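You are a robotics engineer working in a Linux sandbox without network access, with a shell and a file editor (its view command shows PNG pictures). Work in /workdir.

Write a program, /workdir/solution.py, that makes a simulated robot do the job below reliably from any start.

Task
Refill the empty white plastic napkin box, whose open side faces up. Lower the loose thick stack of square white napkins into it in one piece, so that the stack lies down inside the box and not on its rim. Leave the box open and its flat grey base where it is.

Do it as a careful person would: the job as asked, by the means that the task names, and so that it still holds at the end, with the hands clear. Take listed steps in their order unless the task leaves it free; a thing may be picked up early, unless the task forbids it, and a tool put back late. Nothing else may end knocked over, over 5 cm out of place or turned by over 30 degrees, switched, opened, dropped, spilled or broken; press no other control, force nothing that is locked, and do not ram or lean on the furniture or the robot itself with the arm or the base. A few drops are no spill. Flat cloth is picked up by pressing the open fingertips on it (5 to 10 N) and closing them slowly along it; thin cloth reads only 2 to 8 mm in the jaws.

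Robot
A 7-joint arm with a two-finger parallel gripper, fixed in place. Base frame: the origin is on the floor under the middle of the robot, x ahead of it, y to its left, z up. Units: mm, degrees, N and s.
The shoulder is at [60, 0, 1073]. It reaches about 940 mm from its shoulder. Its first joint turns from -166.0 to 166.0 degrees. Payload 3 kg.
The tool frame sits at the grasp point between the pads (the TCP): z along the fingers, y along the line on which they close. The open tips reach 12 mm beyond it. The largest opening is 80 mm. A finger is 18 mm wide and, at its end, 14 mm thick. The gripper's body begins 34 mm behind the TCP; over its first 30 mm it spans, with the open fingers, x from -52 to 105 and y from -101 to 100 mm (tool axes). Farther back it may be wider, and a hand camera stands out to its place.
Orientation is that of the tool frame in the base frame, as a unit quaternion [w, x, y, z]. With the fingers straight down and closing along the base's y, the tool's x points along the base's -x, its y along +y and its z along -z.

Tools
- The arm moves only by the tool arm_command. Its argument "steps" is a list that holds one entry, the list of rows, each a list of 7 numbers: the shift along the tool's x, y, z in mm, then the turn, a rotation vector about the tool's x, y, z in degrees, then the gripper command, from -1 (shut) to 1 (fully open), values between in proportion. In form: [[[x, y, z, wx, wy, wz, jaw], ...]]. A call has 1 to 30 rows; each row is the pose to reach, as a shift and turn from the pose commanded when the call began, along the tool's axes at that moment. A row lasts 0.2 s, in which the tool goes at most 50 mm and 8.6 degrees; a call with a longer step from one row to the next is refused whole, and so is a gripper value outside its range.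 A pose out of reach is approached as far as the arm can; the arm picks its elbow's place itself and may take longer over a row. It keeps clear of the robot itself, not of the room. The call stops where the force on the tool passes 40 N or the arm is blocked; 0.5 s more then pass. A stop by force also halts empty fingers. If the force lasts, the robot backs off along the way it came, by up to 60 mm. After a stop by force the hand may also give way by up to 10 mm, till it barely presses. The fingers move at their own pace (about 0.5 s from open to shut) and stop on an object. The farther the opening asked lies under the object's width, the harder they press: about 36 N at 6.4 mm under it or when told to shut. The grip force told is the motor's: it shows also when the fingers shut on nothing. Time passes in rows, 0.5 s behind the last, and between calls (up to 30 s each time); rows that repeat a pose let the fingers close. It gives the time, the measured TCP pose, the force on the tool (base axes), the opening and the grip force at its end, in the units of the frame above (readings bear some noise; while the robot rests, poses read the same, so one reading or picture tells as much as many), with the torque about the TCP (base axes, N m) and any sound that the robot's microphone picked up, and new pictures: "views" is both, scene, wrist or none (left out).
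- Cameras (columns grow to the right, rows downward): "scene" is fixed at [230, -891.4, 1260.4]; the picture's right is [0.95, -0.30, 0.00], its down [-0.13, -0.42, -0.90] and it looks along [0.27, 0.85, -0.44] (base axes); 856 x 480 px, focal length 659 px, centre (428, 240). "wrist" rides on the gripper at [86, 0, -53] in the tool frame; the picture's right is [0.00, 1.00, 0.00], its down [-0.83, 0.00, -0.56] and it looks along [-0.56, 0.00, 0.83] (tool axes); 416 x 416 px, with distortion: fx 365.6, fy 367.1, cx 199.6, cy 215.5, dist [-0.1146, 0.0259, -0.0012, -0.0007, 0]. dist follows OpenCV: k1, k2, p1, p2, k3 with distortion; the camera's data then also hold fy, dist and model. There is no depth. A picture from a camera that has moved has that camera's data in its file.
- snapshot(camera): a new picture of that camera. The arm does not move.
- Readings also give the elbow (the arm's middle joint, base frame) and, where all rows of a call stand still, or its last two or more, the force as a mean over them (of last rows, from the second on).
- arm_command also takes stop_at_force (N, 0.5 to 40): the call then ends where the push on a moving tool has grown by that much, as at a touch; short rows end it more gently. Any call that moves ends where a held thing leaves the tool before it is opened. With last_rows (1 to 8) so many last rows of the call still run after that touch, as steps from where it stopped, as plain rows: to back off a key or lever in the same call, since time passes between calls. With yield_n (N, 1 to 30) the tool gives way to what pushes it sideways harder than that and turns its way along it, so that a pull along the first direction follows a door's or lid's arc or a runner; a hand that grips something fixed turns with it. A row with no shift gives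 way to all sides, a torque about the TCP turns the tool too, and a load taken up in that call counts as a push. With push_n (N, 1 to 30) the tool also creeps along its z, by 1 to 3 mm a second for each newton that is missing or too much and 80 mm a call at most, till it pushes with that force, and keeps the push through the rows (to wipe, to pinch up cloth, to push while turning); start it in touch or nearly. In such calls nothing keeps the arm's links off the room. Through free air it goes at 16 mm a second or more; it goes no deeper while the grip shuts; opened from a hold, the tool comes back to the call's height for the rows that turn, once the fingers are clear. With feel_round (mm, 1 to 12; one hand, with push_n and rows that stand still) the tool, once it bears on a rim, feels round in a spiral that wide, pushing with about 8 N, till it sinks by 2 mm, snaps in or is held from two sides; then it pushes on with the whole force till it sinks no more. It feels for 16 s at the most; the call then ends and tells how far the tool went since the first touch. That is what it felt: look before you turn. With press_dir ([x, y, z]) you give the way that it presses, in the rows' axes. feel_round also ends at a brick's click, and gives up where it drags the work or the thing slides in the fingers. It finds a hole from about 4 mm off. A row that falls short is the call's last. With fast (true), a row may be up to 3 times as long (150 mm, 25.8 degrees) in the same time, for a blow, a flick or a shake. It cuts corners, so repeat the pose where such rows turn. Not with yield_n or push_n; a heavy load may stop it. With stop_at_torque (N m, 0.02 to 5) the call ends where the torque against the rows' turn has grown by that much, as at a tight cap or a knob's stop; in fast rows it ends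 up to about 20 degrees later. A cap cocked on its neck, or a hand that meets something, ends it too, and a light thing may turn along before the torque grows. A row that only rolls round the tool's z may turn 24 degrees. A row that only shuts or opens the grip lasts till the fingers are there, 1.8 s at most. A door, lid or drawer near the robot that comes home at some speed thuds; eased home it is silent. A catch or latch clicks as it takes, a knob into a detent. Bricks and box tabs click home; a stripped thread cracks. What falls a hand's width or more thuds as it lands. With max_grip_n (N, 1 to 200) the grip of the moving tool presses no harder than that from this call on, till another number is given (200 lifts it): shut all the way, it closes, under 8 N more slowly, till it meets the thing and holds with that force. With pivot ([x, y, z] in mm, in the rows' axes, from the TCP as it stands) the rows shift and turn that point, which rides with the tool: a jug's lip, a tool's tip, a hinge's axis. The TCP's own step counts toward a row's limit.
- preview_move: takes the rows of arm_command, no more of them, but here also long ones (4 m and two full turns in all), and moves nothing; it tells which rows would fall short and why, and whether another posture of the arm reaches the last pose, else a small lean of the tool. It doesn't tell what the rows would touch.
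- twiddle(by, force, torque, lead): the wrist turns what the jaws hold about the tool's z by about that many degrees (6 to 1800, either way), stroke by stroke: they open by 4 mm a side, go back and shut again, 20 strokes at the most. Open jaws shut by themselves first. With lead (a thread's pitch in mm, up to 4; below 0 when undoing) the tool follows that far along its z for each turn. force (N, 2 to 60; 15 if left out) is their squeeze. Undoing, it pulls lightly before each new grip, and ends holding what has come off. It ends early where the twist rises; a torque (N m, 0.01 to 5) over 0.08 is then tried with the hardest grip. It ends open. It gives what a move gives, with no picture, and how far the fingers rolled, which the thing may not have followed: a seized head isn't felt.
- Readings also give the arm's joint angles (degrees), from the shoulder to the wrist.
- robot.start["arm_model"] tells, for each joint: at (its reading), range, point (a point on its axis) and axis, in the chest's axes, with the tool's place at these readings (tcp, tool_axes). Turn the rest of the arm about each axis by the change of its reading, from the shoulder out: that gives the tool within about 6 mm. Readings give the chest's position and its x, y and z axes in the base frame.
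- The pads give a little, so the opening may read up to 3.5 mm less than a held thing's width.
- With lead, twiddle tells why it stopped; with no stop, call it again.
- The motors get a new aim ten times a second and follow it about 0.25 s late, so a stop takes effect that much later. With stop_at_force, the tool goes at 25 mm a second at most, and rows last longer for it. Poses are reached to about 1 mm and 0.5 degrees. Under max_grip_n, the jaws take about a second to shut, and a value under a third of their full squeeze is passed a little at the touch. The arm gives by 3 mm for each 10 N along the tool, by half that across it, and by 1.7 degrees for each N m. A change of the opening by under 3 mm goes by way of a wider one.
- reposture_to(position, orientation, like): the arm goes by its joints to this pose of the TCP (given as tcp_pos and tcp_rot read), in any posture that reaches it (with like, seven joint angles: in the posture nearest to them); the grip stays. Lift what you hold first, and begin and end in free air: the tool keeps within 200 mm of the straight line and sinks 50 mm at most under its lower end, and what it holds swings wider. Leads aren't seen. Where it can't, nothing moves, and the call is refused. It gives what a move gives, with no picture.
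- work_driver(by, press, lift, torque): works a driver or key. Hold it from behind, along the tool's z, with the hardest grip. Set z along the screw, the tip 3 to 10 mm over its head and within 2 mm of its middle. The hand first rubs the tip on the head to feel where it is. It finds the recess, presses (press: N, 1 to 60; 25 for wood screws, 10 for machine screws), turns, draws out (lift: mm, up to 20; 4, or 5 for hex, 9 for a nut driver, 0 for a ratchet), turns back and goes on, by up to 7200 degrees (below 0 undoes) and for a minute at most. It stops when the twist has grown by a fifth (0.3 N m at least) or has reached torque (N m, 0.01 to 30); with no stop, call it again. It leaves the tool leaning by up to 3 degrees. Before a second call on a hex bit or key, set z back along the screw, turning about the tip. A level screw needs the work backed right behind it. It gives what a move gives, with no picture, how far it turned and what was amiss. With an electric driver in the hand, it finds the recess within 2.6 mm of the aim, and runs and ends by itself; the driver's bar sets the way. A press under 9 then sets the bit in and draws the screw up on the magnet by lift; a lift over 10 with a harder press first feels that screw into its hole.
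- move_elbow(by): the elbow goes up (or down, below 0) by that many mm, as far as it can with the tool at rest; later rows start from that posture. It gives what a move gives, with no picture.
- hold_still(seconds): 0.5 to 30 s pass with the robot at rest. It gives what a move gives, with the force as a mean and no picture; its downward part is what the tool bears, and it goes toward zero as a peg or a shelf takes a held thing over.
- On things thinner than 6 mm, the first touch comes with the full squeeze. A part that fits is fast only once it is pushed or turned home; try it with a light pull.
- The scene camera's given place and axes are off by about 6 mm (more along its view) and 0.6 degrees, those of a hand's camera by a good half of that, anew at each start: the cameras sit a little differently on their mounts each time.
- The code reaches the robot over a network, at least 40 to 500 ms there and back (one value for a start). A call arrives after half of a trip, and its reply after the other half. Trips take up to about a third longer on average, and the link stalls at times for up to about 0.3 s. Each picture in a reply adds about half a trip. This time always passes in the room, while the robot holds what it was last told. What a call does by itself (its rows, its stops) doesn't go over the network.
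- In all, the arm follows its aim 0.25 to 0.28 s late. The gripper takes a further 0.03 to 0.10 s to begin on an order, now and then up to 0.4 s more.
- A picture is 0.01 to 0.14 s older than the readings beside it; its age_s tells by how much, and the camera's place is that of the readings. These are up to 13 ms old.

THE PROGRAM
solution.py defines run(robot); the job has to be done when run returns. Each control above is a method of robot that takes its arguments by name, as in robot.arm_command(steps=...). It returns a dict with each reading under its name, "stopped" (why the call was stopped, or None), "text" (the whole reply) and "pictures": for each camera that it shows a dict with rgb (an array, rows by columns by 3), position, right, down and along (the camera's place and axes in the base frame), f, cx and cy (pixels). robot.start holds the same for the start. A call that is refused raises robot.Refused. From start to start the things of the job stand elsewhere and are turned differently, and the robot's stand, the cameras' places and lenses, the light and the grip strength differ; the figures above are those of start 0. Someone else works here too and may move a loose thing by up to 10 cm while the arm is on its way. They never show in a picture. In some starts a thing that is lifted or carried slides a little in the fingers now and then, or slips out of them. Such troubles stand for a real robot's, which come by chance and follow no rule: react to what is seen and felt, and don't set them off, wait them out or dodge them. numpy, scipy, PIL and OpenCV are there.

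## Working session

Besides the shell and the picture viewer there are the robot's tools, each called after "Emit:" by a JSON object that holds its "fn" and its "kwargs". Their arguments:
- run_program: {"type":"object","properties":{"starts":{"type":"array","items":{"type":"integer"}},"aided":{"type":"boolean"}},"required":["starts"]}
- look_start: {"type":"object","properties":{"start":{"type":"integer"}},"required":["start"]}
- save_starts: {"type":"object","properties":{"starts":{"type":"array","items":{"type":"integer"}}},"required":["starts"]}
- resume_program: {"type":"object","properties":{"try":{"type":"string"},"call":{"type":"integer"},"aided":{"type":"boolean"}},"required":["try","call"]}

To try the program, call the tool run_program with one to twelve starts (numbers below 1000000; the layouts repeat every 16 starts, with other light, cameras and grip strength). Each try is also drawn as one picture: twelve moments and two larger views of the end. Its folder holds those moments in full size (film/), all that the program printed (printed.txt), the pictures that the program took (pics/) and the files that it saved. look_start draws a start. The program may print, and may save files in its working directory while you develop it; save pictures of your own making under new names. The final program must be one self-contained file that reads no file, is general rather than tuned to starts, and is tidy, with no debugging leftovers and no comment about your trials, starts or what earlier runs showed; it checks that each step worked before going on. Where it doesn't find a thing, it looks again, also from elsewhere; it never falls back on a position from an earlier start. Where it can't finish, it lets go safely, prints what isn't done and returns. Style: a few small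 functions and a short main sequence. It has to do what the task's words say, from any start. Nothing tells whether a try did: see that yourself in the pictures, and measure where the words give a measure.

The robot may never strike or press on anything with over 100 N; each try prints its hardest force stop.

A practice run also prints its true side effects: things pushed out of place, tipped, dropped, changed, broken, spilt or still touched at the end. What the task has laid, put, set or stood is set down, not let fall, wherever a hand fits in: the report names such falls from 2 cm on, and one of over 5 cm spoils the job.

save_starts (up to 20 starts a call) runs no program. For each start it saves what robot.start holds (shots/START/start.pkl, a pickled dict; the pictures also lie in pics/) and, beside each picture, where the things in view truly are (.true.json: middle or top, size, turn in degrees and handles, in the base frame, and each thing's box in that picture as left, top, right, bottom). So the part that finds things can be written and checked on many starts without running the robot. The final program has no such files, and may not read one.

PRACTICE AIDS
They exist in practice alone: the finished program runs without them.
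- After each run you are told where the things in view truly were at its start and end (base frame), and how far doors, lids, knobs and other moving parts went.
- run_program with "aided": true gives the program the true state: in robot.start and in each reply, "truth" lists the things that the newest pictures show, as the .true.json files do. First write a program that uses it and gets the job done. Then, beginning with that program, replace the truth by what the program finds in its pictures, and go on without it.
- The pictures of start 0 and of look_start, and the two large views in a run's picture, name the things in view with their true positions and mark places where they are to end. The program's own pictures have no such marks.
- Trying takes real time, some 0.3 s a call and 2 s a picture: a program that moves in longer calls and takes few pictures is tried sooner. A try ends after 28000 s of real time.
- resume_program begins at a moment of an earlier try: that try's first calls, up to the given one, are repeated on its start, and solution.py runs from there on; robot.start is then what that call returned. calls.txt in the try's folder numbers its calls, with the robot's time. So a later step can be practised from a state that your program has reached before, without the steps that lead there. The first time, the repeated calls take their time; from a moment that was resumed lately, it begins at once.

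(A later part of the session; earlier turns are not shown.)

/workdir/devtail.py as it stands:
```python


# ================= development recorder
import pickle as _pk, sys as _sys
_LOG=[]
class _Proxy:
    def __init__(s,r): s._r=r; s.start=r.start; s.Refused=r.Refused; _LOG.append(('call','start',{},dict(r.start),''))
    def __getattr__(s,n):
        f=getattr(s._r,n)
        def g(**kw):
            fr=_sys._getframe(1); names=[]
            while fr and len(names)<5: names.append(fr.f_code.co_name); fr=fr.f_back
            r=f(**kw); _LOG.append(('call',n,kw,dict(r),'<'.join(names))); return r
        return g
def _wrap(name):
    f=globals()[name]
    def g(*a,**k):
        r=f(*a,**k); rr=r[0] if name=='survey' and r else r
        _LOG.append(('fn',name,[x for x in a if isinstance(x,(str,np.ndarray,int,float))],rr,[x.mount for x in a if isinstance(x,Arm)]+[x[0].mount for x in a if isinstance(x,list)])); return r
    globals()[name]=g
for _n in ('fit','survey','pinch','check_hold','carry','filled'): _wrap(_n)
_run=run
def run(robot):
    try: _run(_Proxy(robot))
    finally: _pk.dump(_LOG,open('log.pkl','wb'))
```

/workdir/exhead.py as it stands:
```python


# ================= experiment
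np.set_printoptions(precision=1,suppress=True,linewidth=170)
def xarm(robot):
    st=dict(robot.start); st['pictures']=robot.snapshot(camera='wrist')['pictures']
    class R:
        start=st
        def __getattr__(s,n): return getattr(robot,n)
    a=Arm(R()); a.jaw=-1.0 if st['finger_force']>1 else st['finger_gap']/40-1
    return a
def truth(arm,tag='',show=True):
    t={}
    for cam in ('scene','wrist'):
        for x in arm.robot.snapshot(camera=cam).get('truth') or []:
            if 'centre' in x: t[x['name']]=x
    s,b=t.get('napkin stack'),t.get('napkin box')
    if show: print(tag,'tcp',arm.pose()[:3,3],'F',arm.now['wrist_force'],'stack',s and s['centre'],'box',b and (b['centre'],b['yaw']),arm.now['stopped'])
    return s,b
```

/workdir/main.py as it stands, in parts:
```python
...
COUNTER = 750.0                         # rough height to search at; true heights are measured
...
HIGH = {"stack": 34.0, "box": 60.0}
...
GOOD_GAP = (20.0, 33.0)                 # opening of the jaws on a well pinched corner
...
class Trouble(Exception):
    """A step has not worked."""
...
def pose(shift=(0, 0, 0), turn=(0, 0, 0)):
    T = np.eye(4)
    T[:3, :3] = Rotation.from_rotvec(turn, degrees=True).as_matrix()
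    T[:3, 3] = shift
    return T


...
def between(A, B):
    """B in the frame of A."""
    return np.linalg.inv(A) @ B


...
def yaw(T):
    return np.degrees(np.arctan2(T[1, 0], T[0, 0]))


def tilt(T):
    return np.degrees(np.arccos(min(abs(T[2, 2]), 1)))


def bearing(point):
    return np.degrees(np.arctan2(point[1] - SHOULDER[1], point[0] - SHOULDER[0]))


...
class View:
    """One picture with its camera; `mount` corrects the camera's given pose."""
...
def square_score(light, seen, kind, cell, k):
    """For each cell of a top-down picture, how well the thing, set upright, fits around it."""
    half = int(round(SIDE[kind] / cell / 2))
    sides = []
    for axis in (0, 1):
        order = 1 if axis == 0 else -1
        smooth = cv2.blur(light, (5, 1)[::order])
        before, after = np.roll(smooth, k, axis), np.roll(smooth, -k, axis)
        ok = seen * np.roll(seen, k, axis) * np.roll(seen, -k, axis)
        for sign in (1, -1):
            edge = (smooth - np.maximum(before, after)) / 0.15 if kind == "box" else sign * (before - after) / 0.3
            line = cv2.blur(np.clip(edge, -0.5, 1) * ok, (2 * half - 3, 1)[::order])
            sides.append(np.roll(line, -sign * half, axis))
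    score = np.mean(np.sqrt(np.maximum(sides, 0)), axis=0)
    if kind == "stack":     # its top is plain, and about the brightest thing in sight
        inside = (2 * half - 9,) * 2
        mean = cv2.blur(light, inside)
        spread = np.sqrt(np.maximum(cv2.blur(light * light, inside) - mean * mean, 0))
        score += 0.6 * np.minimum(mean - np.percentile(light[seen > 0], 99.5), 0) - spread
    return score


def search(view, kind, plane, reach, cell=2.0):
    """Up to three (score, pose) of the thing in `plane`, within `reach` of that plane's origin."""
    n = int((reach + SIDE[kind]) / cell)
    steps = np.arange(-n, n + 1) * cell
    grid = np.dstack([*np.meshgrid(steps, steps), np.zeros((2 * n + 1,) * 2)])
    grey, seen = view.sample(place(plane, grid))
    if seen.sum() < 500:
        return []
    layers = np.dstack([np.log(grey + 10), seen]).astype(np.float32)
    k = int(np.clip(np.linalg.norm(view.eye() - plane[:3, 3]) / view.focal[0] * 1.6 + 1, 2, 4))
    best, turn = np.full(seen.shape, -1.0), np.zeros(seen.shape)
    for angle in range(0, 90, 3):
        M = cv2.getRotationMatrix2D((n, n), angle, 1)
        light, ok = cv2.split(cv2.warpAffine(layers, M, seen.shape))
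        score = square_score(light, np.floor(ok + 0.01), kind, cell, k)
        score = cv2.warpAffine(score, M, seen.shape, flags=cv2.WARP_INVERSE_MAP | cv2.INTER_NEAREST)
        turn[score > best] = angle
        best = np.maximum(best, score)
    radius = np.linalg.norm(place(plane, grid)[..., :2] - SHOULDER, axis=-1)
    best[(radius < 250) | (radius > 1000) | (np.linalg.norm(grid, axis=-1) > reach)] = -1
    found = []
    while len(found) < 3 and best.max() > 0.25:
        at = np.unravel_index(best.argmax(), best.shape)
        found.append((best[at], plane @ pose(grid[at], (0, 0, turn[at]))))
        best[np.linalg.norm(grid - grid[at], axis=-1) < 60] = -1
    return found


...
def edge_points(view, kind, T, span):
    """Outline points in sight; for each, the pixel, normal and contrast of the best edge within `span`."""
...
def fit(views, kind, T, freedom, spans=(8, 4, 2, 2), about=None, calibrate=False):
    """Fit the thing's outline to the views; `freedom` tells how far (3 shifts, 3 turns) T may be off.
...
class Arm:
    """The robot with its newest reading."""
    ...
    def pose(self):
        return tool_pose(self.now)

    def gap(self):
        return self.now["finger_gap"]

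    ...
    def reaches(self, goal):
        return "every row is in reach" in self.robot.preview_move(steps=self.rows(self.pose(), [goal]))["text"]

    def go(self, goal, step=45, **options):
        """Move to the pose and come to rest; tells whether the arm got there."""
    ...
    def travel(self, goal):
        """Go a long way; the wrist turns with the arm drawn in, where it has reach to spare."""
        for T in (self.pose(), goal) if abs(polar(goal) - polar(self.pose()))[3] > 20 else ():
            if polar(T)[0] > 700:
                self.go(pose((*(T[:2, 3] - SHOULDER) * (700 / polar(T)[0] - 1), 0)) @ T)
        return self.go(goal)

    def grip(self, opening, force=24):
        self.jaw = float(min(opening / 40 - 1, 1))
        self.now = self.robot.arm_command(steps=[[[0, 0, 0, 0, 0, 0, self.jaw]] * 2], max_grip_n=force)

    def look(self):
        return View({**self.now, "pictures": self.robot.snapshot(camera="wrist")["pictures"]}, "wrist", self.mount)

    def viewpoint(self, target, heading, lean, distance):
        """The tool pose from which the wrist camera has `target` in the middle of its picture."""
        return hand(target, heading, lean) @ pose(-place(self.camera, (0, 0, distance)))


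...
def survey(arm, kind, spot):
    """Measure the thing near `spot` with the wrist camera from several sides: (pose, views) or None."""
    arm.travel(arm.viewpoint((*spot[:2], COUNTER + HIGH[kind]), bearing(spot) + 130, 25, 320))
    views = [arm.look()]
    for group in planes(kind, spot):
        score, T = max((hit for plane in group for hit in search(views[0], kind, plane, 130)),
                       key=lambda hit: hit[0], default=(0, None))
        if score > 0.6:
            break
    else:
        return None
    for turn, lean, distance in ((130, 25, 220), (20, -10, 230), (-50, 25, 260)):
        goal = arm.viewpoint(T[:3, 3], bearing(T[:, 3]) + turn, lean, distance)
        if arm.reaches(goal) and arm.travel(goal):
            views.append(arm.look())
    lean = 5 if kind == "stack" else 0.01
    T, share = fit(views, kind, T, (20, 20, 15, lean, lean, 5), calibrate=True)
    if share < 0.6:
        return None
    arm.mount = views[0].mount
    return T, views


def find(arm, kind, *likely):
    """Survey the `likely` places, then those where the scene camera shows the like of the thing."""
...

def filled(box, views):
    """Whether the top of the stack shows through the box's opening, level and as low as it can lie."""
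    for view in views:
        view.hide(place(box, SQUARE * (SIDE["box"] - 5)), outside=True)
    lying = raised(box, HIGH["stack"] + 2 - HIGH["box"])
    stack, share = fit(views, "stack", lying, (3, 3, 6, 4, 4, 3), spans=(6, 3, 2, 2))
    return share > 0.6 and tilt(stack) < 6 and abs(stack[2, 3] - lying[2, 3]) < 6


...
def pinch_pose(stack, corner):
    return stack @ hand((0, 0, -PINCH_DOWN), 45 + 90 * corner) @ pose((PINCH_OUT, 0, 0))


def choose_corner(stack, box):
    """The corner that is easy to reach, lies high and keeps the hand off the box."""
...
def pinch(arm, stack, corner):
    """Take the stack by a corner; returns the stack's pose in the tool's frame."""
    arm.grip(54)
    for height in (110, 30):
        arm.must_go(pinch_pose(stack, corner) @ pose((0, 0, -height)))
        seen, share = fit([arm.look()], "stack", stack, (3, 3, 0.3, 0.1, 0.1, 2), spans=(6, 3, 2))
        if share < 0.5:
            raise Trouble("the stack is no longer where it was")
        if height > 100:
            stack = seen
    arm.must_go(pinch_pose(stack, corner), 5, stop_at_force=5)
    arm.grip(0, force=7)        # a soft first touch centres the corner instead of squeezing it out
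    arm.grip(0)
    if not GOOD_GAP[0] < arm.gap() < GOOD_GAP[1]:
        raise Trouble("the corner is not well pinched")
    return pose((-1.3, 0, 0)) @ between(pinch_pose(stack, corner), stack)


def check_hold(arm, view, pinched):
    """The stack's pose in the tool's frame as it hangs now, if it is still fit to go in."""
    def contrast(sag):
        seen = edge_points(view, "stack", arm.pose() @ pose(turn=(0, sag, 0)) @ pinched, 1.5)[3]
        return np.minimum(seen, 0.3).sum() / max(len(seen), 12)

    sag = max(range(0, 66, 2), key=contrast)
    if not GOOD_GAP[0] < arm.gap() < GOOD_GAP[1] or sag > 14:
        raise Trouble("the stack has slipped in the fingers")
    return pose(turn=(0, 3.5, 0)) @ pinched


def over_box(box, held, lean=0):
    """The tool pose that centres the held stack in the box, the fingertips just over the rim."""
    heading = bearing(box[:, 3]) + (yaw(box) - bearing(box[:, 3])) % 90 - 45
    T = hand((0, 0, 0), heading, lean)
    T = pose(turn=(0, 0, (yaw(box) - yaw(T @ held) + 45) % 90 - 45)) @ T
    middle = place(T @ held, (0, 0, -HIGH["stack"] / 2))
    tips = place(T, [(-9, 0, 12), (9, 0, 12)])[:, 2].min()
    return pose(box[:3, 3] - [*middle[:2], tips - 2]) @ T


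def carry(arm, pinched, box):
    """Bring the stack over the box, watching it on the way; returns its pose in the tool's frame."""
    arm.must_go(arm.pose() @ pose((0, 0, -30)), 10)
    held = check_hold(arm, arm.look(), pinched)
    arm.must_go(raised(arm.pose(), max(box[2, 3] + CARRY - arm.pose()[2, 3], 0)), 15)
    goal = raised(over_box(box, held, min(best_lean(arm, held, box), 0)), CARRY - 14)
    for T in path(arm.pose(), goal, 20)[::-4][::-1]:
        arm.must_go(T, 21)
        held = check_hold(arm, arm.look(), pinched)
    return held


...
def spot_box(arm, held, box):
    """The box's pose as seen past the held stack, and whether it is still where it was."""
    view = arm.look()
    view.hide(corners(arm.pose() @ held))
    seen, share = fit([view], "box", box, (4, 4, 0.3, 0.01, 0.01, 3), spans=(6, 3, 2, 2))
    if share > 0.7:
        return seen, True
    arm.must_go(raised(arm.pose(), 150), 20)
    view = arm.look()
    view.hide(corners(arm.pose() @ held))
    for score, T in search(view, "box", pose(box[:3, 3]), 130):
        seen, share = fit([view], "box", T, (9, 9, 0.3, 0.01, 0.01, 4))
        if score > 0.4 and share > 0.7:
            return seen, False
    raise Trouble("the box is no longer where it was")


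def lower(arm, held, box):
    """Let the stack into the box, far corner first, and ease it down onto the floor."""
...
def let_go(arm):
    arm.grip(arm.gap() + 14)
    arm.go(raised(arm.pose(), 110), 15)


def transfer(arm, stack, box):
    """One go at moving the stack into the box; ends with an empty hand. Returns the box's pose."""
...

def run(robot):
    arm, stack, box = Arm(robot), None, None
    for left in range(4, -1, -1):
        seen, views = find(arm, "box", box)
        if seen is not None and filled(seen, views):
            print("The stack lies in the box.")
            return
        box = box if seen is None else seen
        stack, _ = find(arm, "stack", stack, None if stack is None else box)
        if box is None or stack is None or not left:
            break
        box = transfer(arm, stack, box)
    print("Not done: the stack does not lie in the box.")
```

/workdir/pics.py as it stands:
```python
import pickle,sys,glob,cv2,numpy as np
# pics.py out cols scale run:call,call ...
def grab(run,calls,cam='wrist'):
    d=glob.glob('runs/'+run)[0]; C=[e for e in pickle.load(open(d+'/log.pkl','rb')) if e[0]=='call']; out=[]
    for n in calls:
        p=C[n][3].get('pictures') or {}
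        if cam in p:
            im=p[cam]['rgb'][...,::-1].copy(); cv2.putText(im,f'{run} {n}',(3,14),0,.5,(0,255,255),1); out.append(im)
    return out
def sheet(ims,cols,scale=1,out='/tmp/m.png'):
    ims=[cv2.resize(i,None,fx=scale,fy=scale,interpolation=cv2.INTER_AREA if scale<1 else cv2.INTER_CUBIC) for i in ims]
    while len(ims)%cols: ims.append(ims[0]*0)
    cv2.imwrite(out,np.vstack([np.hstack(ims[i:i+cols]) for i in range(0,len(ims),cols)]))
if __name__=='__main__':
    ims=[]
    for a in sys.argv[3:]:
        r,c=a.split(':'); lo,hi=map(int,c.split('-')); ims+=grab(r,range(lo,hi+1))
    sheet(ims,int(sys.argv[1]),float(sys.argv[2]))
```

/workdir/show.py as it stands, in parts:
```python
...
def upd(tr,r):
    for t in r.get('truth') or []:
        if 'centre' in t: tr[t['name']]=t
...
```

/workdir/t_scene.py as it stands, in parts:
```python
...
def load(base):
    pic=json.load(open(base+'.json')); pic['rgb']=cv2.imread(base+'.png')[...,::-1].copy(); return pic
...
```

```bash
cd /workdir && python3 - <<'E'
s=open('main.py').read()
def rep(a,b):
    global s
    assert s.count(a)==1,a
    s=s.replace(a,b)
i=s.index('def check_hold('); j=s.index('def over_box(')
s=s[:i]+'''def check_hold(arm, view, held):
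    """The stack's pose in the tool's frame as it hangs now, if it is still fit to go in."""
    def contrast(T):
        seen = edge_points(view, "stack", T, 1.5)[3]
        return np.minimum(seen, 0.3).sum() / max(len(seen), 12)

    tool = arm.pose()
    likeliest = max((tool @ pose(turn=(0, sag, 0)) @ held for sag in range(-3, 60, 3)), key=contrast)
    stack, share = fit([view], "stack", likeliest, (1.5, 0.7, 1, 1, 4, 4), spans=(6, 3, 2, 2), about=tool)
    held = between(tool, stack)
    if not GOOD_GAP[0] < arm.gap() < GOOD_GAP[1] or tilt(held) > 13 or share < 0.4:
        raise Trouble("the stack has slipped in the fingers")
    return held


'''+s[j:]
rep("    return pose((-1.3, 0, 0)) @ between(pinch_pose(stack, corner), stack)","    return pose((-1, 0, 0), (0, 4, 0)) @ between(pinch_pose(stack, corner), stack)")
rep("20)[::-4][::-1]:","20)[::-7][::-1]:")
rep('''def filled(box, views):
    """Whether the top of the stack shows through the box's opening, level and as low as it can lie."""
''','''def filled(arm, box):
    """Whether the top of the stack shows through the box's opening, level and as low as it can lie."""
    box, views = survey(arm, "box", box[:3, 3]) or (None, None)
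    if box is None:
        return False
''')
rep("(3, 3, 6, 4, 4, 3), spans=(6, 3, 2, 2))\n    return share > 0.6 and tilt(stack) < 6 and abs(stack[2, 3] - lying[2, 3]) < 6","(3, 3, 6, 3, 3, 3), spans=(6, 3, 2, 2))\n    return share > 0.6 and tilt(stack) < 10 and abs(stack[2, 3] - lying[2, 3]) < 9")
rep("best.max() > 0.25","best.max() > 0.4")
rep("    if share < 0.6:\n        return None","    if share < 0.7:\n        return None")
i=s.index('def run(')
s=s[:i]+'''def run(robot):
    arm, stack, box = Arm(robot), None, None
    for _ in range(4):
        stack, _ = find(arm, "stack", box, stack)
        box, _ = find(arm, "box", box)
        if box is None or stack is None:
            break
        box = transfer(arm, stack, box)
        if filled(arm, box):
            print("The stack lies in the box.")
            return
    print("Not done: the stack does not lie in the box.")
'''
open('main.py','w').write(s)
E
cat main.py exhead.py devtail.py > solution.py; cat >> solution.py <<'E'
def _run(robot):
    arm=Arm(robot)
    rng=np.random.default_rng(int(robot.start['pictures']['wrist']['rgb'].sum()))
    s,b=truth(arm,show=False)
    k=np.array(s['corners'])[:,:2]; e=k-np.roll(k,1,0)
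    stack=pose(np.array(s['centre'])+[0,0,17.5],(0,0,np.degrees(np.angle(np.exp(4j*np.arctan2(e[:,1],e[:,0])).sum())/4)))
    box,_=find(arm,'box')
    pinched=pinch(arm,stack,choose_corner(stack,box))
    held=carry(arm,pinched,box); box,_=spot_box(arm,held,box)
    a=rng.uniform(0,2*np.pi)
    if rng.random()<.6:
        d=rng.uniform(4,9); dy=rng.uniform(-5,5)
        print(f'offset d={d:.1f} dir={np.degrees(a):.0f} yaw={dy:.1f}')
        a+=np.radians(yaw(arm.pose())+180)
        lower(arm,held,pose((d*np.cos(a),d*np.sin(a),0))@box@pose(turn=(0,0,dy)))
    else:
        d=rng.uniform(15,100); dy=rng.uniform(-15,15)
        print(f'drop d={d:.1f} dir={np.degrees(a):.0f} yaw={dy:.1f}')
        arm.go(pose((d*np.cos(a),d*np.sin(a),0))@arm.pose()@pose(turn=(0,0,dy)),15)
        arm.grip(0,5); arm.grip(0,2)
    print('gap',arm.gap()); let_go(arm)
    s,b=truth(arm,'after')
    for turn, lean, distance in ((130,25,320),(130, 25, 220), (20, -10, 230), (-50, 25, 260)):
        goal = arm.viewpoint(box[:3, 3], bearing(box[:, 3]) + turn, lean, distance)
        if arm.reaches(goal) and arm.travel(goal): arm.look()
    _LOG.append(('fn','state',[box,arm.mount],None,None))
E
python3 -c "import solution"
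```

```text
(no output)
```

Emit:
{"fn": "run_program", "kwargs": {"starts": [0,1,3,6,7,8,10,11,12,14,15,16], "aided": true}}

```text
start 0: the program crashed; ended at 14 s after 10 calls; force stops 0; side effects: none; picture: runs/014_start0/film.png
truly, at the start (base frame, mm): napkin stack middle [520.0, -100.0, 767.0]; napkin box top [499.0, -327.0, 753.0], turned -65.0 degrees; napkin box middle [499.0, -327.0, 780.0], turned -65.0 degrees
truly, at the end (base frame, mm): napkin stack middle [520.0, -100.0, 767.0]; napkin box top [499.0, -327.0, 753.0], turned -65.0 degrees; napkin box middle [499.0, -327.0, 780.0], turned -65.0 degrees
Traceback (most recent call last):
  File "solution.py", line 577, in run
    try: _run(_Proxy(robot))
         ~~~~^^^^^^^^^^^^^^^
  File "solution.py", line 586, in _run
    pinched=pinch(arm,stack,choose_corner(stack,box))
                            ~~~~~~~~~~~~~^^^^^^^^^^^
  File "solution.py", line 395, in choose_corner
    return min(range(4), key=cost)
  File "solution.py", line 393, in cost
    crowding = max(215 - np.linalg.norm(place(T, (26, 0, 0))[:2] - box[:2, 3]), 0)
                                                                   ~~~^^^^^^^
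TypeError: 'NoneType' object is not subscriptable

start 1: the program ran to its end; ended at 55 s after 53 calls; force stops 0; side effects: none; picture: runs/014_start1/film.png
truly, at the start (base frame, mm): napkin stack middle [438.0, 368.0, 767.0]
truly, at the end (base frame, mm): napkin stack middle [580.0, 166.0, 822.0]; napkin box middle [580.0, 167.0, 780.0], turned -98.0 degrees
drop d=18.5 dir=23 yaw=3.3
gap 30.8
after tcp [545.9 138.5 978.2] F [0.5, 0.4, -0.3] stack [580.0, 166.0, 822.0] box ([580.0, 167.0, 780.0], -98.0) None

start 3: the program ran to its end; ended at 62 s after 55 calls; force stops 0; side effects: none; picture: runs/014_start3/film.png
truly, at the start (base frame, mm): napkin stack middle [368.0, 368.0, 767.0]; napkin wrapper middle [247.0, 655.0, 769.0]
truly, at the end (base frame, mm): napkin stack middle [591.0, 271.0, 795.0]; napkin box middle [587.0, 265.0, 780.0], turned 54.0 degrees; napkin box base middle [596.0, 596.0, 757.0], turned -43.0 degrees
offset d=8.3 dir=60 yaw=2.3
gap 23.0
after tcp [527.9 257.7 934.2] F [-0.5, 0.2, -0.3] stack [591.0, 271.0, 795.0] box ([587.0, 265.0, 780.0], 54.0) None

start 6: the program ran to its end; ended at 57 s after 52 calls; force stops 0; side effects: none; picture: runs/014_start6/film.png
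truly, at the start (base frame, mm): napkin stack middle [438.0, 368.0, 767.0]; napkin box top [643.0, 289.0, 753.0], turned 138.0 degrees; napkin box middle [643.0, 289.0, 780.0], turned 138.0 degrees
truly, at the end (base frame, mm): napkin stack middle [653.0, 308.0, 825.0]; napkin box middle [643.0, 289.0, 780.0], turned 138.0 degrees; napkin box base middle [666.0, 596.0, 757.0], turned -43.0 degrees
drop d=24.4 dir=64 yaw=-7.9
gap 30.0
after tcp [590.7 306.9 978.8] F [0.4, 0.1, -0.8] stack [653.0, 308.0, 825.0] box ([643.0, 289.0, 780.0], 138.0) None

start 7: the program ran to its end; ended at 56 s after 52 calls; force stops 0; side effects: none; picture: runs/014_start7/film.png
truly, at the start (base frame, mm): napkin stack middle [403.0, 332.0, 767.0]; napkin box top [564.0, 232.0, 753.0], turned -32.0 degrees; napkin box middle [564.0, 232.0, 780.0], turned -32.0 degrees
truly, at the end (base frame, mm): napkin stack middle [576.0, 173.0, 827.0]; napkin box top [564.0, 232.0, 753.0], turned -32.0 degrees; napkin box middle [564.0, 232.0, 780.0], turned -32.0 degrees; napkin box base middle [631.0, 560.0, 757.0], turned -43.0 degrees
drop d=55.3 dir=284 yaw=5.8
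gap 30.8
after tcp [515.5 165.4 978.1] F [0.4, -0.3, 0.4] stack [576.0, 173.0, 827.0] box ([564.0, 232.0, 780.0], -32.0) None

start 8: the program ran to its end; ended at 61 s after 56 calls; force stops 0; side effects: none; picture: runs/014_start8/film.png
truly, at the start (base frame, mm): napkin stack middle [438.0, 368.0, 767.0]; napkin box top [561.0, 218.0, 753.0], turned 34.0 degrees; napkin box middle [561.0, 218.0, 780.0], turned 34.0 degrees
truly, at the end (base frame, mm): napkin stack middle [567.0, 222.0, 769.0]; napkin box top [569.0, 221.0, 753.0], turned 31.0 degrees; napkin box middle [569.0, 221.0, 780.0], turned 31.0 degrees
offset d=5.8 dir=45 yaw=-4.1
gap 28.9
after tcp [510.4 235.2 935.2] F [0.0, 0.4, -0.6] stack [567.0, 222.0, 769.0] box ([569.0, 221.0, 780.0], 31.0) None

start 10: the program ran to its end; ended at 68 s after 56 calls; force stops 0; side effects: none; picture: runs/014_start10/film.png
truly, at the start (base frame, mm): napkin stack middle [570.0, -100.0, 767.0]; napkin box top [503.0, -389.0, 753.0], turned 83.0 degrees; napkin box middle [503.0, -389.0, 780.0], turned 83.0 degrees
truly, at the end (base frame, mm): napkin stack middle [507.0, -392.0, 769.0]; napkin box top [507.0, -393.0, 753.0], turned 80.0 degrees; napkin box middle [507.0, -393.0, 780.0], turned 80.0 degrees
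offset d=6.9 dir=1 yaw=-1.4
gap 29.0
after tcp [ 475.5 -346.1  935.3] F [0.1, -0.2, -0.7] stack [507.0, -392.0, 769.0] box ([507.0, -393.0, 780.0], 80.0) None

start 11: the program ran to its end; ended at 72 s after 59 calls; force stops 0; side effects: none; picture: runs/014_start11/film.png
truly, at the start (base frame, mm): napkin stack middle [438.0, 368.0, 767.0]; napkin box top [681.0, 343.0, 753.0], turned 27.0 degrees; napkin wrapper middle [318.0, 655.0, 769.0]; napkin box middle [681.0, 343.0, 780.0], turned 27.0 degrees
truly, at the end (base frame, mm): napkin stack middle [686.0, 352.0, 769.0]; napkin box top [685.0, 352.0, 753.0], turned 27.0 degrees; napkin box middle [685.0, 352.0, 780.0], turned 27.0 degrees; napkin box base middle [666.0, 596.0, 757.0], turned -43.0 degrees
offset d=6.3 dir=348 yaw=-0.2
gap 19.1
after tcp [664.8 293.9 934.3] F [-0.4, -0.4, 0.3] stack [686.0, 352.0, 769.0] box ([685.0, 352.0, 780.0], 27.0) None

start 12: the program ran to its end; ended at 78 s after 55 calls; force stops 0; side effects: none; picture: runs/014_start12/film.png
truly, at the start (base frame, mm): napkin stack middle [403.0, 403.0, 767.0]; napkin box top [618.0, 335.0, 753.0], turned -147.0 degrees; napkin wrapper middle [282.0, 690.0, 769.0]
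truly, at the end (base frame, mm): napkin stack middle [622.0, 345.0, 769.0]; napkin box top [620.0, 344.0, 753.0], turned -146.0 degrees; napkin box middle [620.0, 344.0, 780.0], turned -146.0 degrees; napkin box base middle [631.0, 631.0, 757.0], turned -43.0 degrees
offset d=8.0 dir=36 yaw=-2.7
gap 20.8
after tcp [609.4 282.2 936.5] F [0.7, -0.1, -0.6] stack [622.0, 345.0, 769.0] box ([620.0, 344.0, 780.0], -146.0) None

start 14: the program ran to its end; ended at 67 s after 51 calls; force stops 0; side effects: none; picture: runs/014_start14/film.png
truly, at the start (base frame, mm): napkin stack middle [368.0, 368.0, 767.0]; napkin box top [511.0, 114.0, 753.0], turned 48.0 degrees; napkin box middle [511.0, 114.0, 780.0], turned 48.0 degrees
truly, at the end (base frame, mm): napkin stack middle [514.0, 122.0, 824.0]; napkin box middle [511.0, 114.0, 780.0], turned 47.0 degrees
drop d=17.9 dir=41 yaw=-1.7
gap 28.6
after tcp [462.8 121.8 979.7] F [-0.2, 0.7, 0.4] stack [514.0, 122.0, 824.0] box ([511.0, 114.0, 780.0], 47.0) None

start 15: the program ran to its end; ended at 62 s after 51 calls; force stops 0; side effects: none; picture: runs/014_start15/film.png
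truly, at the start (base frame, mm): napkin stack middle [520.0, -100.0, 767.0]; napkin box top [356.0, -251.0, 753.0], turned -84.0 degrees; napkin box middle [356.0, -251.0, 780.0], turned -84.0 degrees
truly, at the end (base frame, mm): napkin stack middle [369.0, -255.0, 825.0]; napkin box middle [356.0, -251.0, 780.0], turned -84.0 degrees
drop d=28.8 dir=24 yaw=9.0
gap 30.5
after tcp [ 334.1 -200.4  979.8] F [0.1, 0.8, 0.3] stack [369.0, -255.0, 825.0] box ([356.0, -251.0, 780.0], -84.0) None

start 16: the program ran to its end; ended at 59 s after 54 calls; force stops 0; side effects: none; picture: runs/014_start16/film.png
truly, at the start (base frame, mm): napkin stack middle [520.0, -100.0, 767.0]; napkin box top [499.0, -327.0, 753.0], turned -65.0 degrees; napkin box middle [499.0, -327.0, 780.0], turned -65.0 degrees
truly, at the end (base frame, mm): napkin stack middle [499.0, -323.0, 769.0]; napkin box top [502.0, -324.0, 753.0], turned -69.0 degrees; napkin box middle [502.0, -324.0, 780.0], turned -69.0 degrees
offset d=4.1 dir=55 yaw=-4.9
gap 29.4
after tcp [ 449.1 -299.6  936.3] F [-0.2, -0.4, -0.3] stack [499.0, -323.0, 769.0] box ([502.0, -324.0, 780.0], -69.0) None
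```

```bash
cd /workdir && python3 show.py 014_start0 m | cut -c1-170; python3 - <<'E'
from show import *
from pics import *
C=[e for e in pickle.load(open('runs/014_start0/log.pkl','rb')) if e[0]=='call']
for n,e in enumerate(C):
    p=e[3].get('pictures') or {}
    if 'scene' in p:
        v=View(e[3],'scene'); print(n,[(round(s,2),T[:2,3]) for s,T in search(v,'box',pose((400,0,810)),900)])
ims=[]
for s in (1,3,6,7,14,15):
    C=[e for e in pickle.load(open(f'runs/014_start{s}/log.pkl','rb')) if e[0]=='call']
    g=grab(f'014_start{s}',range(len(C)-14,len(C))); ims+=[g[-3],g[-2]]
sheet(ims,4,.9)
E
```

```text
== runs/014_start0
  0                                          p=[ 211.8 -340.7 1027.1] gap 80.0 F=[0.5, 0.1, 0.6] None
  3 go<travel<spots<<genexpr><find           p=[ 211.9 -340.7 1027.1] gap 80.0 F=[-0.1, 0.4, -0.1] None
  5 go<travel<survey<g<<genexpr>             p=[ 499.6 -333.4 1044.4] gap 80.0 F=[-0.5, -1.2, 0.8] None
  6 survey ['box', array([ 500., -340.,  810.])] None
  7 go<travel<spots<<genexpr><find           p=[ 212.2 -342.8 1026.1] gap 80.0 F=[0.5, -0.1, 0.4] None
  9 go<travel<survey<g<<genexpr>             p=[ 501.5 -338.8 1041.6] gap 80.0 F=[0.0, -0.8, 0.6] None
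  10 survey ['box', array([ 500., -340.,  810.])] None
0 [(np.float64(0.93), array([ 500., -340.]))]
1 [(np.float64(0.92), array([ 500., -340.]))]
4 [(np.float64(0.92), array([ 500., -340.]))]
8 [(np.float64(0.92), array([ 500., -340.]))]
```

View /tmp/m.png

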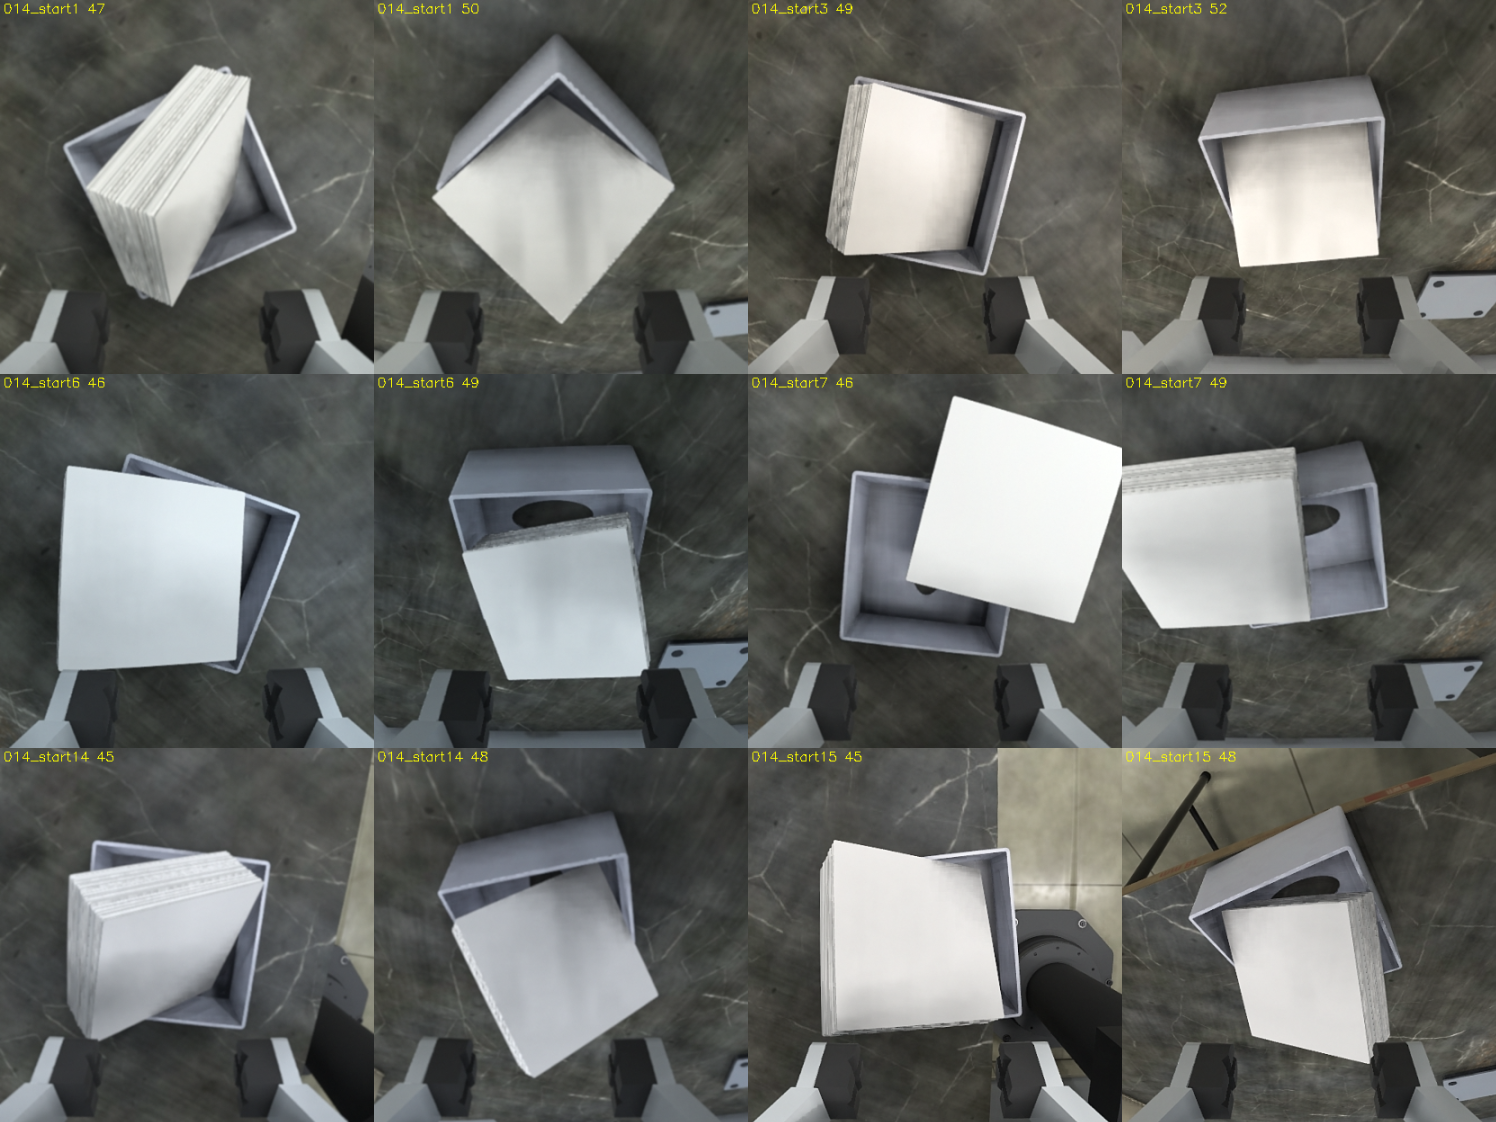

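```bash
cd /workdir && cat > t6.py <<'E'
from show import *
import time
for d in sorted(glob.glob('runs/01[124]*')):
    L=pickle.load(open(d+'/log.pkl','rb')); tr={}; done=set(); o=''
    for e in L:
        if e[0]!='call': continue
        upd(tr,e[3])
        if e[1] in('arm_command','start'): now=e[3]
        if e[1]=='snapshot' and 'survey' in e[4] and now['tcp_pos'][2]>1005:
            v=View({**now,'pictures':e[3]['pictures']},'wrist')
            for kind in ('stack','box'):
                t=tr.get('napkin '+kind)
                if t is None or kind in done or np.linalg.norm(np.array(t['centre'][:2])-now['tcp_pos'][:2])>70: continue
                done.add(kind); o+=f' {kind}:'
                for dz in (-10,0,10):
                    h=search(v,kind,pose((*now['tcp_pos'][:2],COUNTER+HIGH[kind]+dz)),130)
                    o+=' '+('/'.join(f"{s:.2f}{'' if np.linalg.norm(T[:2,3]-t['centre'][:2])<12 else 'x'}" for s,T in h) or '----')
            if len(done)==2: break
    print(d[5:].ljust(12),o)
E
python3 t6.py
```

```text
011_start0    stack: 0.89 0.88 0.88 box: 0.84 0.48 0.46
011_start4    stack: 0.98 0.98 0.98 box: 0.56 0.81 0.51
011_start9    stack: 0.91 0.92 0.91 box: 0.70 0.91 0.48
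012_start13   box: 0.82 0.58 0.50 stack: 0.85 0.85 0.84
012_start15   box: 0.70 0.81 0.49 stack: 0.91 0.91 0.90
012_start17   box: 0.78 0.78 0.48 stack: 0.87 0.88 0.87
012_start19   box: 0.94 0.72 0.50 stack: 0.90 0.90 0.89
012_start2    box: 0.50 0.91 0.82 stack: 0.93 0.93 0.93
012_start22   box: 0.95 0.65 0.49 stack: 0.86 0.86 0.86
012_start23   box: 0.44 0.84 0.56 stack: 0.83 0.83 0.83
012_start24   box: 0.82 0.86 0.50 stack: 0.84 0.84 0.83
012_start27   box: 0.63 0.90 0.61 stack: 0.89 0.90 0.89
012_start4    box: 0.58 0.94 0.52 stack: 0.97 0.98 0.97
012_start5    box: 0.59 0.64 ---- stack: 1.00 1.00 1.00
012_start9    box: 0.64 0.94 0.50 stack: 0.95 0.95 0.94
014_start0    box: 0.78 0.45 0.48
014_start1    box: 0.49 0.76 0.87
014_start10   box: 0.75 0.67 0.50
014_start11   box: 0.56 0.91 0.50
014_start12   box: 0.86 0.71 0.50
014_start14   box: 0.59 0.91 0.50
014_start15   box: 0.65 0.84 0.49
014_start16   box: 0.63 0.89 0.46
014_start3    box: 0.86 0.83 0.48
014_start6    box: 0.50 0.69 0.87
014_start7    box: 0.74 0.70 0.49
014_start8    box: 0.51 0.93 0.52
```

```bash
cd /workdir && cat > t7.py <<'E'
from show import *
import main,json,time
ST={0:(520,-100),1:(438,368),2:(438,368),3:(368,368),4:(332,-474),5:(403,332),6:(438,368),7:(403,332),8:(438,368),9:(438,438),10:(570,-100),11:(438,368),12:(403,403),13:(438,438),14:(368,368),15:(520,-100)}
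BX={0:(499,-327),1:(580,167),2:(730,362),3:(582,263),4:(393,-781),5:(803,146),6:(643,289),7:(564,232),8:(561,218),9:(704,498),10:(503,-389),11:(681,343),12:(618,335),13:(717,359),14:(511,114),15:(356,-251)}
def load(base):
    pic=json.load(open(base+'.json')); pic['rgb']=cv2.imread(base+'.png')[...,::-1].copy(); return pic
if __name__=='__main__':
  seen=set()
  for d in sorted(glob.glob('runs/*_start*'))+sorted(glob.glob('shots/*')):
    s=int(d.split('start')[-1].split('/')[-1])
    if s in seen or d.startswith(('runs/013','runs/009')): continue
    try: v=View({'pictures':{'scene':load(d+'/pics/000_scene')}},'scene')
    except Exception: continue
    seen.add(s); o=f'{s:4d}'
    for kind,tr in (('box',BX[s%16]),):
        r=search(v,kind,pose((400,0,COUNTER+HIGH[kind])),900)
        o+=''.join(f" {sc:.2f}{'' if np.linalg.norm(T[:2,3]-tr[:2])<55 else 'x'}" for sc,T in r)
    print(o.ljust(24),end='\n' if len(seen)%5==0 else '')
E
python3 t7.py; echo; python3 - <<'E'
s=open('main.py').read()
a='''            edge = (smooth - np.maximum(before, after)) / 0.15 if kind == "box" else sign * (before - after) / 0.3
'''
b='''            if kind == "box":       # a thin bright line, a cell either way allowed
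                edge = cv2.dilate(smooth - np.maximum(before, after), np.ones((3, 1)[::order])) / 0.15
            else:
                edge = sign * (before - after) / 0.3
'''
assert a in s; open('main.py','w').write(s.replace(a,b))
E
echo; python3 t7.py; echo; python3 t6.py | sed 's/stack:[ 0-9.]*//'
```

```text
   0 0.93                  1 0.75 0.47x           10 0.90                 11 0.86                 15 0.50               
   2 0.76                  3 0.65                  4 0.82                  5 0.83 0.45x            6 0.96               
   7 0.67                  8 0.87                  9 0.63 0.44x           16 0.90                 18 0.69               
  20 0.86                 21 0.59                 25 0.60 0.42x           26 0.94 0.42x 0.42x     28 0.93               
  29 0.78                 30 0.66                 34 0.68                 36 0.84 0.44x           37 0.56 0.42x         
  12 0.82                 13 0.92 0.43x 0.42x     14 0.88                 42 0.84                 48 0.83 0.43x 0.41x   
  50 0.71                 17 0.42                 19 0.74                 22 0.92                 23 0.90               
  24 0.76                 27 0.72               

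   0 0.94 0.56x 0.55x      1 0.94 0.54x 0.47x     10 0.95 0.53x 0.52x     11 0.92 0.49x 0.49x     15 0.74 0.43x 0.42x   
   2 0.85 0.48x 0.46x      3 0.92 0.48x 0.45x      4 0.89 0.56x 0.48x      5 0.89 0.49x 0.46x      6 0.99 0.54x 0.51x   
   7 0.95 0.48x 0.45x      8 0.94 0.44x 0.40x      9 0.75 0.49x 0.48x     16 0.94 0.58x 0.50x     18 0.90 0.48x 0.46x   
  20 0.89 0.55x 0.54x     21 0.82 0.51x 0.43x     25 0.81 0.52x 0.45x     26 0.97 0.57x 0.53x     28 0.94 0.52x 0.49x   
  29 0.93 0.49x 0.46x     30 0.94 0.51x 0.50x     34 0.86 0.46x 0.43x     36 0.90 0.57x 0.57x     37 0.89 0.52x 0.51x   
  12 0.90 0.50x 0.48x     13 0.97 0.66x 0.59x     14 0.90 0.47x 0.46x     42 0.89 0.47x 0.47x     48 0.89 0.56x 0.54x   
  50 0.90 0.48x 0.45x     17 0.71 0.44x           19 0.81 0.53x 0.53x     22 0.99 0.53x 0.50x     23 0.92 0.44x 0.42x   
  24 0.94 0.47x 0.45x     27 0.88 0.45x 0.42x   
011_start0    box: 0.92/0.44x/0.44x 0.89/0.45x 0.50/0.44x
011_start4    box: 0.95/0.46x/0.44x 0.97/0.48x/0.45x 0.97/0.44x/0.44x
011_start9    box: 0.98/0.46x/0.45x 0.99/0.45x/0.45x 0.93/0.53x/0.44x
012_start13   box: 0.93/0.49x/0.44x 0.92/0.47x/0.45x 0.65/0.46x/0.44x 
012_start15   box: 0.91/0.52x/0.44x 0.91/0.52x/0.42x 0.88/0.56x/0.41x 
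012_start17   box: 0.99/0.43x 0.99/0.43x/0.40x 0.88/0.45x/0.43x 
012_start19   box: 0.94/0.40x 0.95/0.41x/0.40x 0.62 
012_start2    box: 0.92/0.47x/0.47x 0.92/0.52x/0.46x 0.92/0.51x/0.51x 
012_start22   box: 0.97/0.43x/0.42x 0.95/0.44x/0.43x 0.84/0.42x/0.41x 
012_start23   box: 0.86/0.47x 0.94/0.43x/0.41x 0.94/0.45x 
012_start24   box: 0.93/0.46x/0.42x 0.94/0.45x/0.40x 0.92/0.42x/0.40x 
012_start27   box: 0.93/0.49x/0.46x 0.93/0.52x/0.43x 0.92/0.55x/0.47x 
012_start4    box: 0.93/0.44x/0.43x 0.97/0.48x/0.43x 0.96/0.46x/0.44x 
012_start5    box: 0.78/0.45x/0.44x 0.80/0.45x 0.66/0.41x 
012_start9    box: 0.97/0.45x/0.45x 0.98/0.45x/0.44x 0.95/0.52x/0.43x 
014_start0    box: 0.92/0.44x/0.41x 0.91/0.44x 0.50/0.41x
014_start1    box: 0.77/0.45x 0.94/0.44x/0.42x 0.95/0.46x/0.42x
014_start10   box: 0.92/0.48x/0.43x 0.93/0.47x/0.47x 0.81/0.49x/0.44x
014_start11   box: 0.91/0.50x/0.47x 0.92/0.50x/0.45x 0.92/0.48x/0.46x
014_start12   box: 0.91/0.43x/0.43x 0.91 0.88/0.43x
014_start14   box: 0.92/0.41x/0.40x 0.94/0.40x 0.92
014_start15   box: 0.91/0.52x/0.45x 0.91/0.51x/0.41x 0.89/0.55x/0.40x
014_start16   box: 0.93/0.45x 0.94/0.43x 0.89/0.44x
014_start3    box: 0.92/0.50x 0.93/0.51x 0.86/0.46x/0.42x
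014_start6    box: 0.89/0.46x/0.42x 0.94/0.43x/0.41x 0.94/0.44x/0.41x
014_start7    box: 0.93/0.45x 0.94/0.40x 0.83
014_start8    box: 0.92/0.46x/0.41x 0.93/0.45x 0.92/0.41x/0.40x
```

```bash
cd /workdir && sed -i 's/best.max() > 0.4:/best.max() > 0.5:/; s/if score > 0.4 and share > 0.7/if share > 0.7/' main.py && cat main.py devtail.py > solution.py && python3 -c "import solution"
```

```text
(no output)
```

Emit:
{"fn": "run_program", "kwargs": {"starts": [100,101,102,103,104,105,106,107,108,109,110,111]}}

```text
start 100: the program ran to its end; ended at 85 s after 71 calls; force stops 0; side effects: none; picture: runs/015_start100/film.png
truly, at the start (base frame, mm): napkin stack middle [332.0, -474.0, 767.0]
truly, at the end (base frame, mm): napkin stack middle [392.0, -776.0, 769.0]; napkin box top [392.0, -777.0, 753.0], turned 146.0 degrees; napkin box middle [392.0, -777.0, 780.0], turned 146.0 degrees; napkin box base middle [560.0, -702.0, 757.0], turned -133.0 degrees
The stack lies in the box.

start 101: the program ran to its end; ended at 84 s after 65 calls; force stops 0; side effects: none; picture: runs/015_start101/film.png
truly, at the start (base frame, mm): napkin stack middle [403.0, 332.0, 767.0]; napkin wrapper middle [283.0, 619.0, 769.0]
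truly, at the end (base frame, mm): napkin stack middle [804.0, 146.0, 769.0]; napkin box top [805.0, 147.0, 753.0], turned 160.0 degrees; napkin box middle [805.0, 147.0, 780.0], turned 160.0 degrees; standing paper napkin middle [1018.0, -29.0, 840.0]; full napkin box middle [1018.0, -28.0, 785.0], turned -37.0 degrees; full napkin box base middle [1018.0, -28.0, 757.0], turned -37.0 degrees; salt shaker middle [1146.0, 156.0, 794.0], turned -45.0 degrees
The stack lies in the box.

start 102: the program ran to its end; ended at 100 s after 65 calls; force stops 0; side effects: none; picture: runs/015_start102/film.png
truly, at the start (base frame, mm): napkin stack middle [438.0, 368.0, 767.0]; napkin box middle [643.0, 288.0, 780.0], turned 138.0 degrees
truly, at the end (base frame, mm): napkin stack middle [640.0, 289.0, 769.0]; napkin box top [643.0, 289.0, 753.0], turned 138.0 degrees; napkin box middle [643.0, 289.0, 780.0], turned 138.0 degrees; napkin box base middle [666.0, 596.0, 757.0], turned -43.0 degrees
The stack lies in the box.

start 103: the program ran to its end; ended at 90 s after 64 calls; force stops 0; side effects: none; picture: runs/015_start103/film.png
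truly, at the start (base frame, mm): napkin stack middle [403.0, 332.0, 767.0]; napkin box middle [564.0, 232.0, 780.0], turned -32.0 degrees
truly, at the end (base frame, mm): napkin stack middle [561.0, 233.0, 769.0]; napkin box top [563.0, 233.0, 753.0], turned -32.0 degrees; napkin box middle [563.0, 233.0, 780.0], turned -32.0 degrees; napkin box base middle [631.0, 561.0, 757.0], turned -43.0 degrees
The stack lies in the box.

start 104: the program ran to its end; ended at 80 s after 65 calls; force stops 0; side effects: none; picture: runs/015_start104/film.png
truly, at the start (base frame, mm): napkin stack middle [438.0, 368.0, 767.0]; napkin box top [561.0, 218.0, 753.0], turned 34.0 degrees; napkin wrapper middle [318.0, 655.0, 769.0]
truly, at the end (base frame, mm): napkin stack middle [557.0, 218.0, 769.0]; napkin box top [560.0, 219.0, 753.0], turned 34.0 degrees; napkin box middle [560.0, 219.0, 780.0], turned 34.0 degrees
The stack lies in the box.

start 105: the program ran to its end; ended at 90 s after 68 calls; force stops 0; side effects: none; picture: runs/015_start105/film.png
truly, at the start (base frame, mm): napkin stack middle [438.0, 438.0, 767.0]
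truly, at the end (base frame, mm): napkin stack middle [702.0, 498.0, 769.0]; napkin box top [704.0, 498.0, 753.0], turned -142.0 degrees; napkin box middle [704.0, 498.0, 780.0], turned -142.0 degrees; napkin box base middle [666.0, 666.0, 757.0], turned -43.0 degrees
The stack lies in the box.

start 106: the program ran to its end; ended at 171 s after 110 calls; force stops 0; side effects: none; picture: runs/015_start106/film.png
truly, at the start (base frame, mm): napkin stack middle [570.0, -100.0, 767.0]
truly, at the end (base frame, mm): napkin stack middle [500.0, -387.0, 769.0]; napkin box top [502.0, -389.0, 753.0], turned 83.0 degrees; napkin box middle [502.0, -389.0, 780.0], turned 83.0 degrees
Starting over: the corner is not well pinched.
The stack lies in the box.

start 107: the program ran to its end; ended at 90 s after 68 calls; force stops 0; side effects: none; picture: runs/015_start107/film.png
truly, at the start (base frame, mm): napkin stack middle [438.0, 368.0, 767.0]
truly, at the end (base frame, mm): napkin stack middle [682.0, 344.0, 769.0]; napkin box top [682.0, 345.0, 753.0], turned 28.0 degrees; napkin box middle [682.0, 345.0, 780.0], turned 28.0 degrees; napkin box base middle [666.0, 596.0, 757.0], turned -43.0 degrees
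The stack lies in the box.

start 108: the program ran to its end; ended at 79 s after 65 calls; force stops 0; side effects: none; picture: runs/015_start108/film.png
truly, at the start (base frame, mm): napkin stack middle [403.0, 403.0, 767.0]; napkin box top [618.0, 335.0, 753.0], turned -147.0 degrees; napkin box middle [618.0, 335.0, 780.0], turned -147.0 degrees
truly, at the end (base frame, mm): napkin stack middle [618.0, 336.0, 769.0]; napkin box top [619.0, 335.0, 753.0], turned -147.0 degrees; napkin box middle [619.0, 335.0, 780.0], turned -147.0 degrees; napkin box base middle [631.0, 631.0, 757.0], turned -43.0 degrees
The stack lies in the box.

start 109: the program ran to its end; ended at 107 s after 66 calls; force stops 0; side effects: none; picture: runs/015_start109/film.png
truly, at the start (base frame, mm): napkin stack middle [438.0, 438.0, 767.0]
truly, at the end (base frame, mm): napkin stack middle [719.0, 357.0, 769.0]; napkin box top [720.0, 358.0, 753.0], turned -57.0 degrees; napkin box middle [720.0, 358.0, 780.0], turned -57.0 degrees; napkin box base middle [666.0, 666.0, 757.0], turned -43.0 degrees
The stack lies in the box.

start 110: the program ran to its end; ended at 98 s after 63 calls; force stops 0; side effects: none; picture: runs/015_start110/film.png
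truly, at the start (base frame, mm): napkin stack middle [368.0, 368.0, 767.0]; napkin box top [511.0, 114.0, 753.0], turned 48.0 degrees; napkin box middle [511.0, 114.0, 780.0], turned 48.0 degrees
truly, at the end (base frame, mm): napkin stack middle [514.0, 114.0, 769.0]; napkin box top [514.0, 114.0, 753.0], turned 49.0 degrees; napkin box middle [514.0, 114.0, 780.0], turned 49.0 degrees
The stack lies in the box.

start 111: the program ran to its end; ended at 75 s after 62 calls; force stops 0; side effects: none; picture: runs/015_start111/film.png
truly, at the start (base frame, mm): napkin stack middle [520.0, -100.0, 767.0]; napkin box top [356.0, -251.0, 753.0], turned -84.0 degrees; napkin box middle [356.0, -251.0, 780.0], turned -84.0 degrees
truly, at the end (base frame, mm): napkin stack middle [352.0, -248.0, 769.0]; napkin box top [355.0, -250.0, 753.0], turned -84.0 degrees; napkin box middle [355.0, -250.0, 780.0], turned -84.0 degrees
The stack lies in the box.
```

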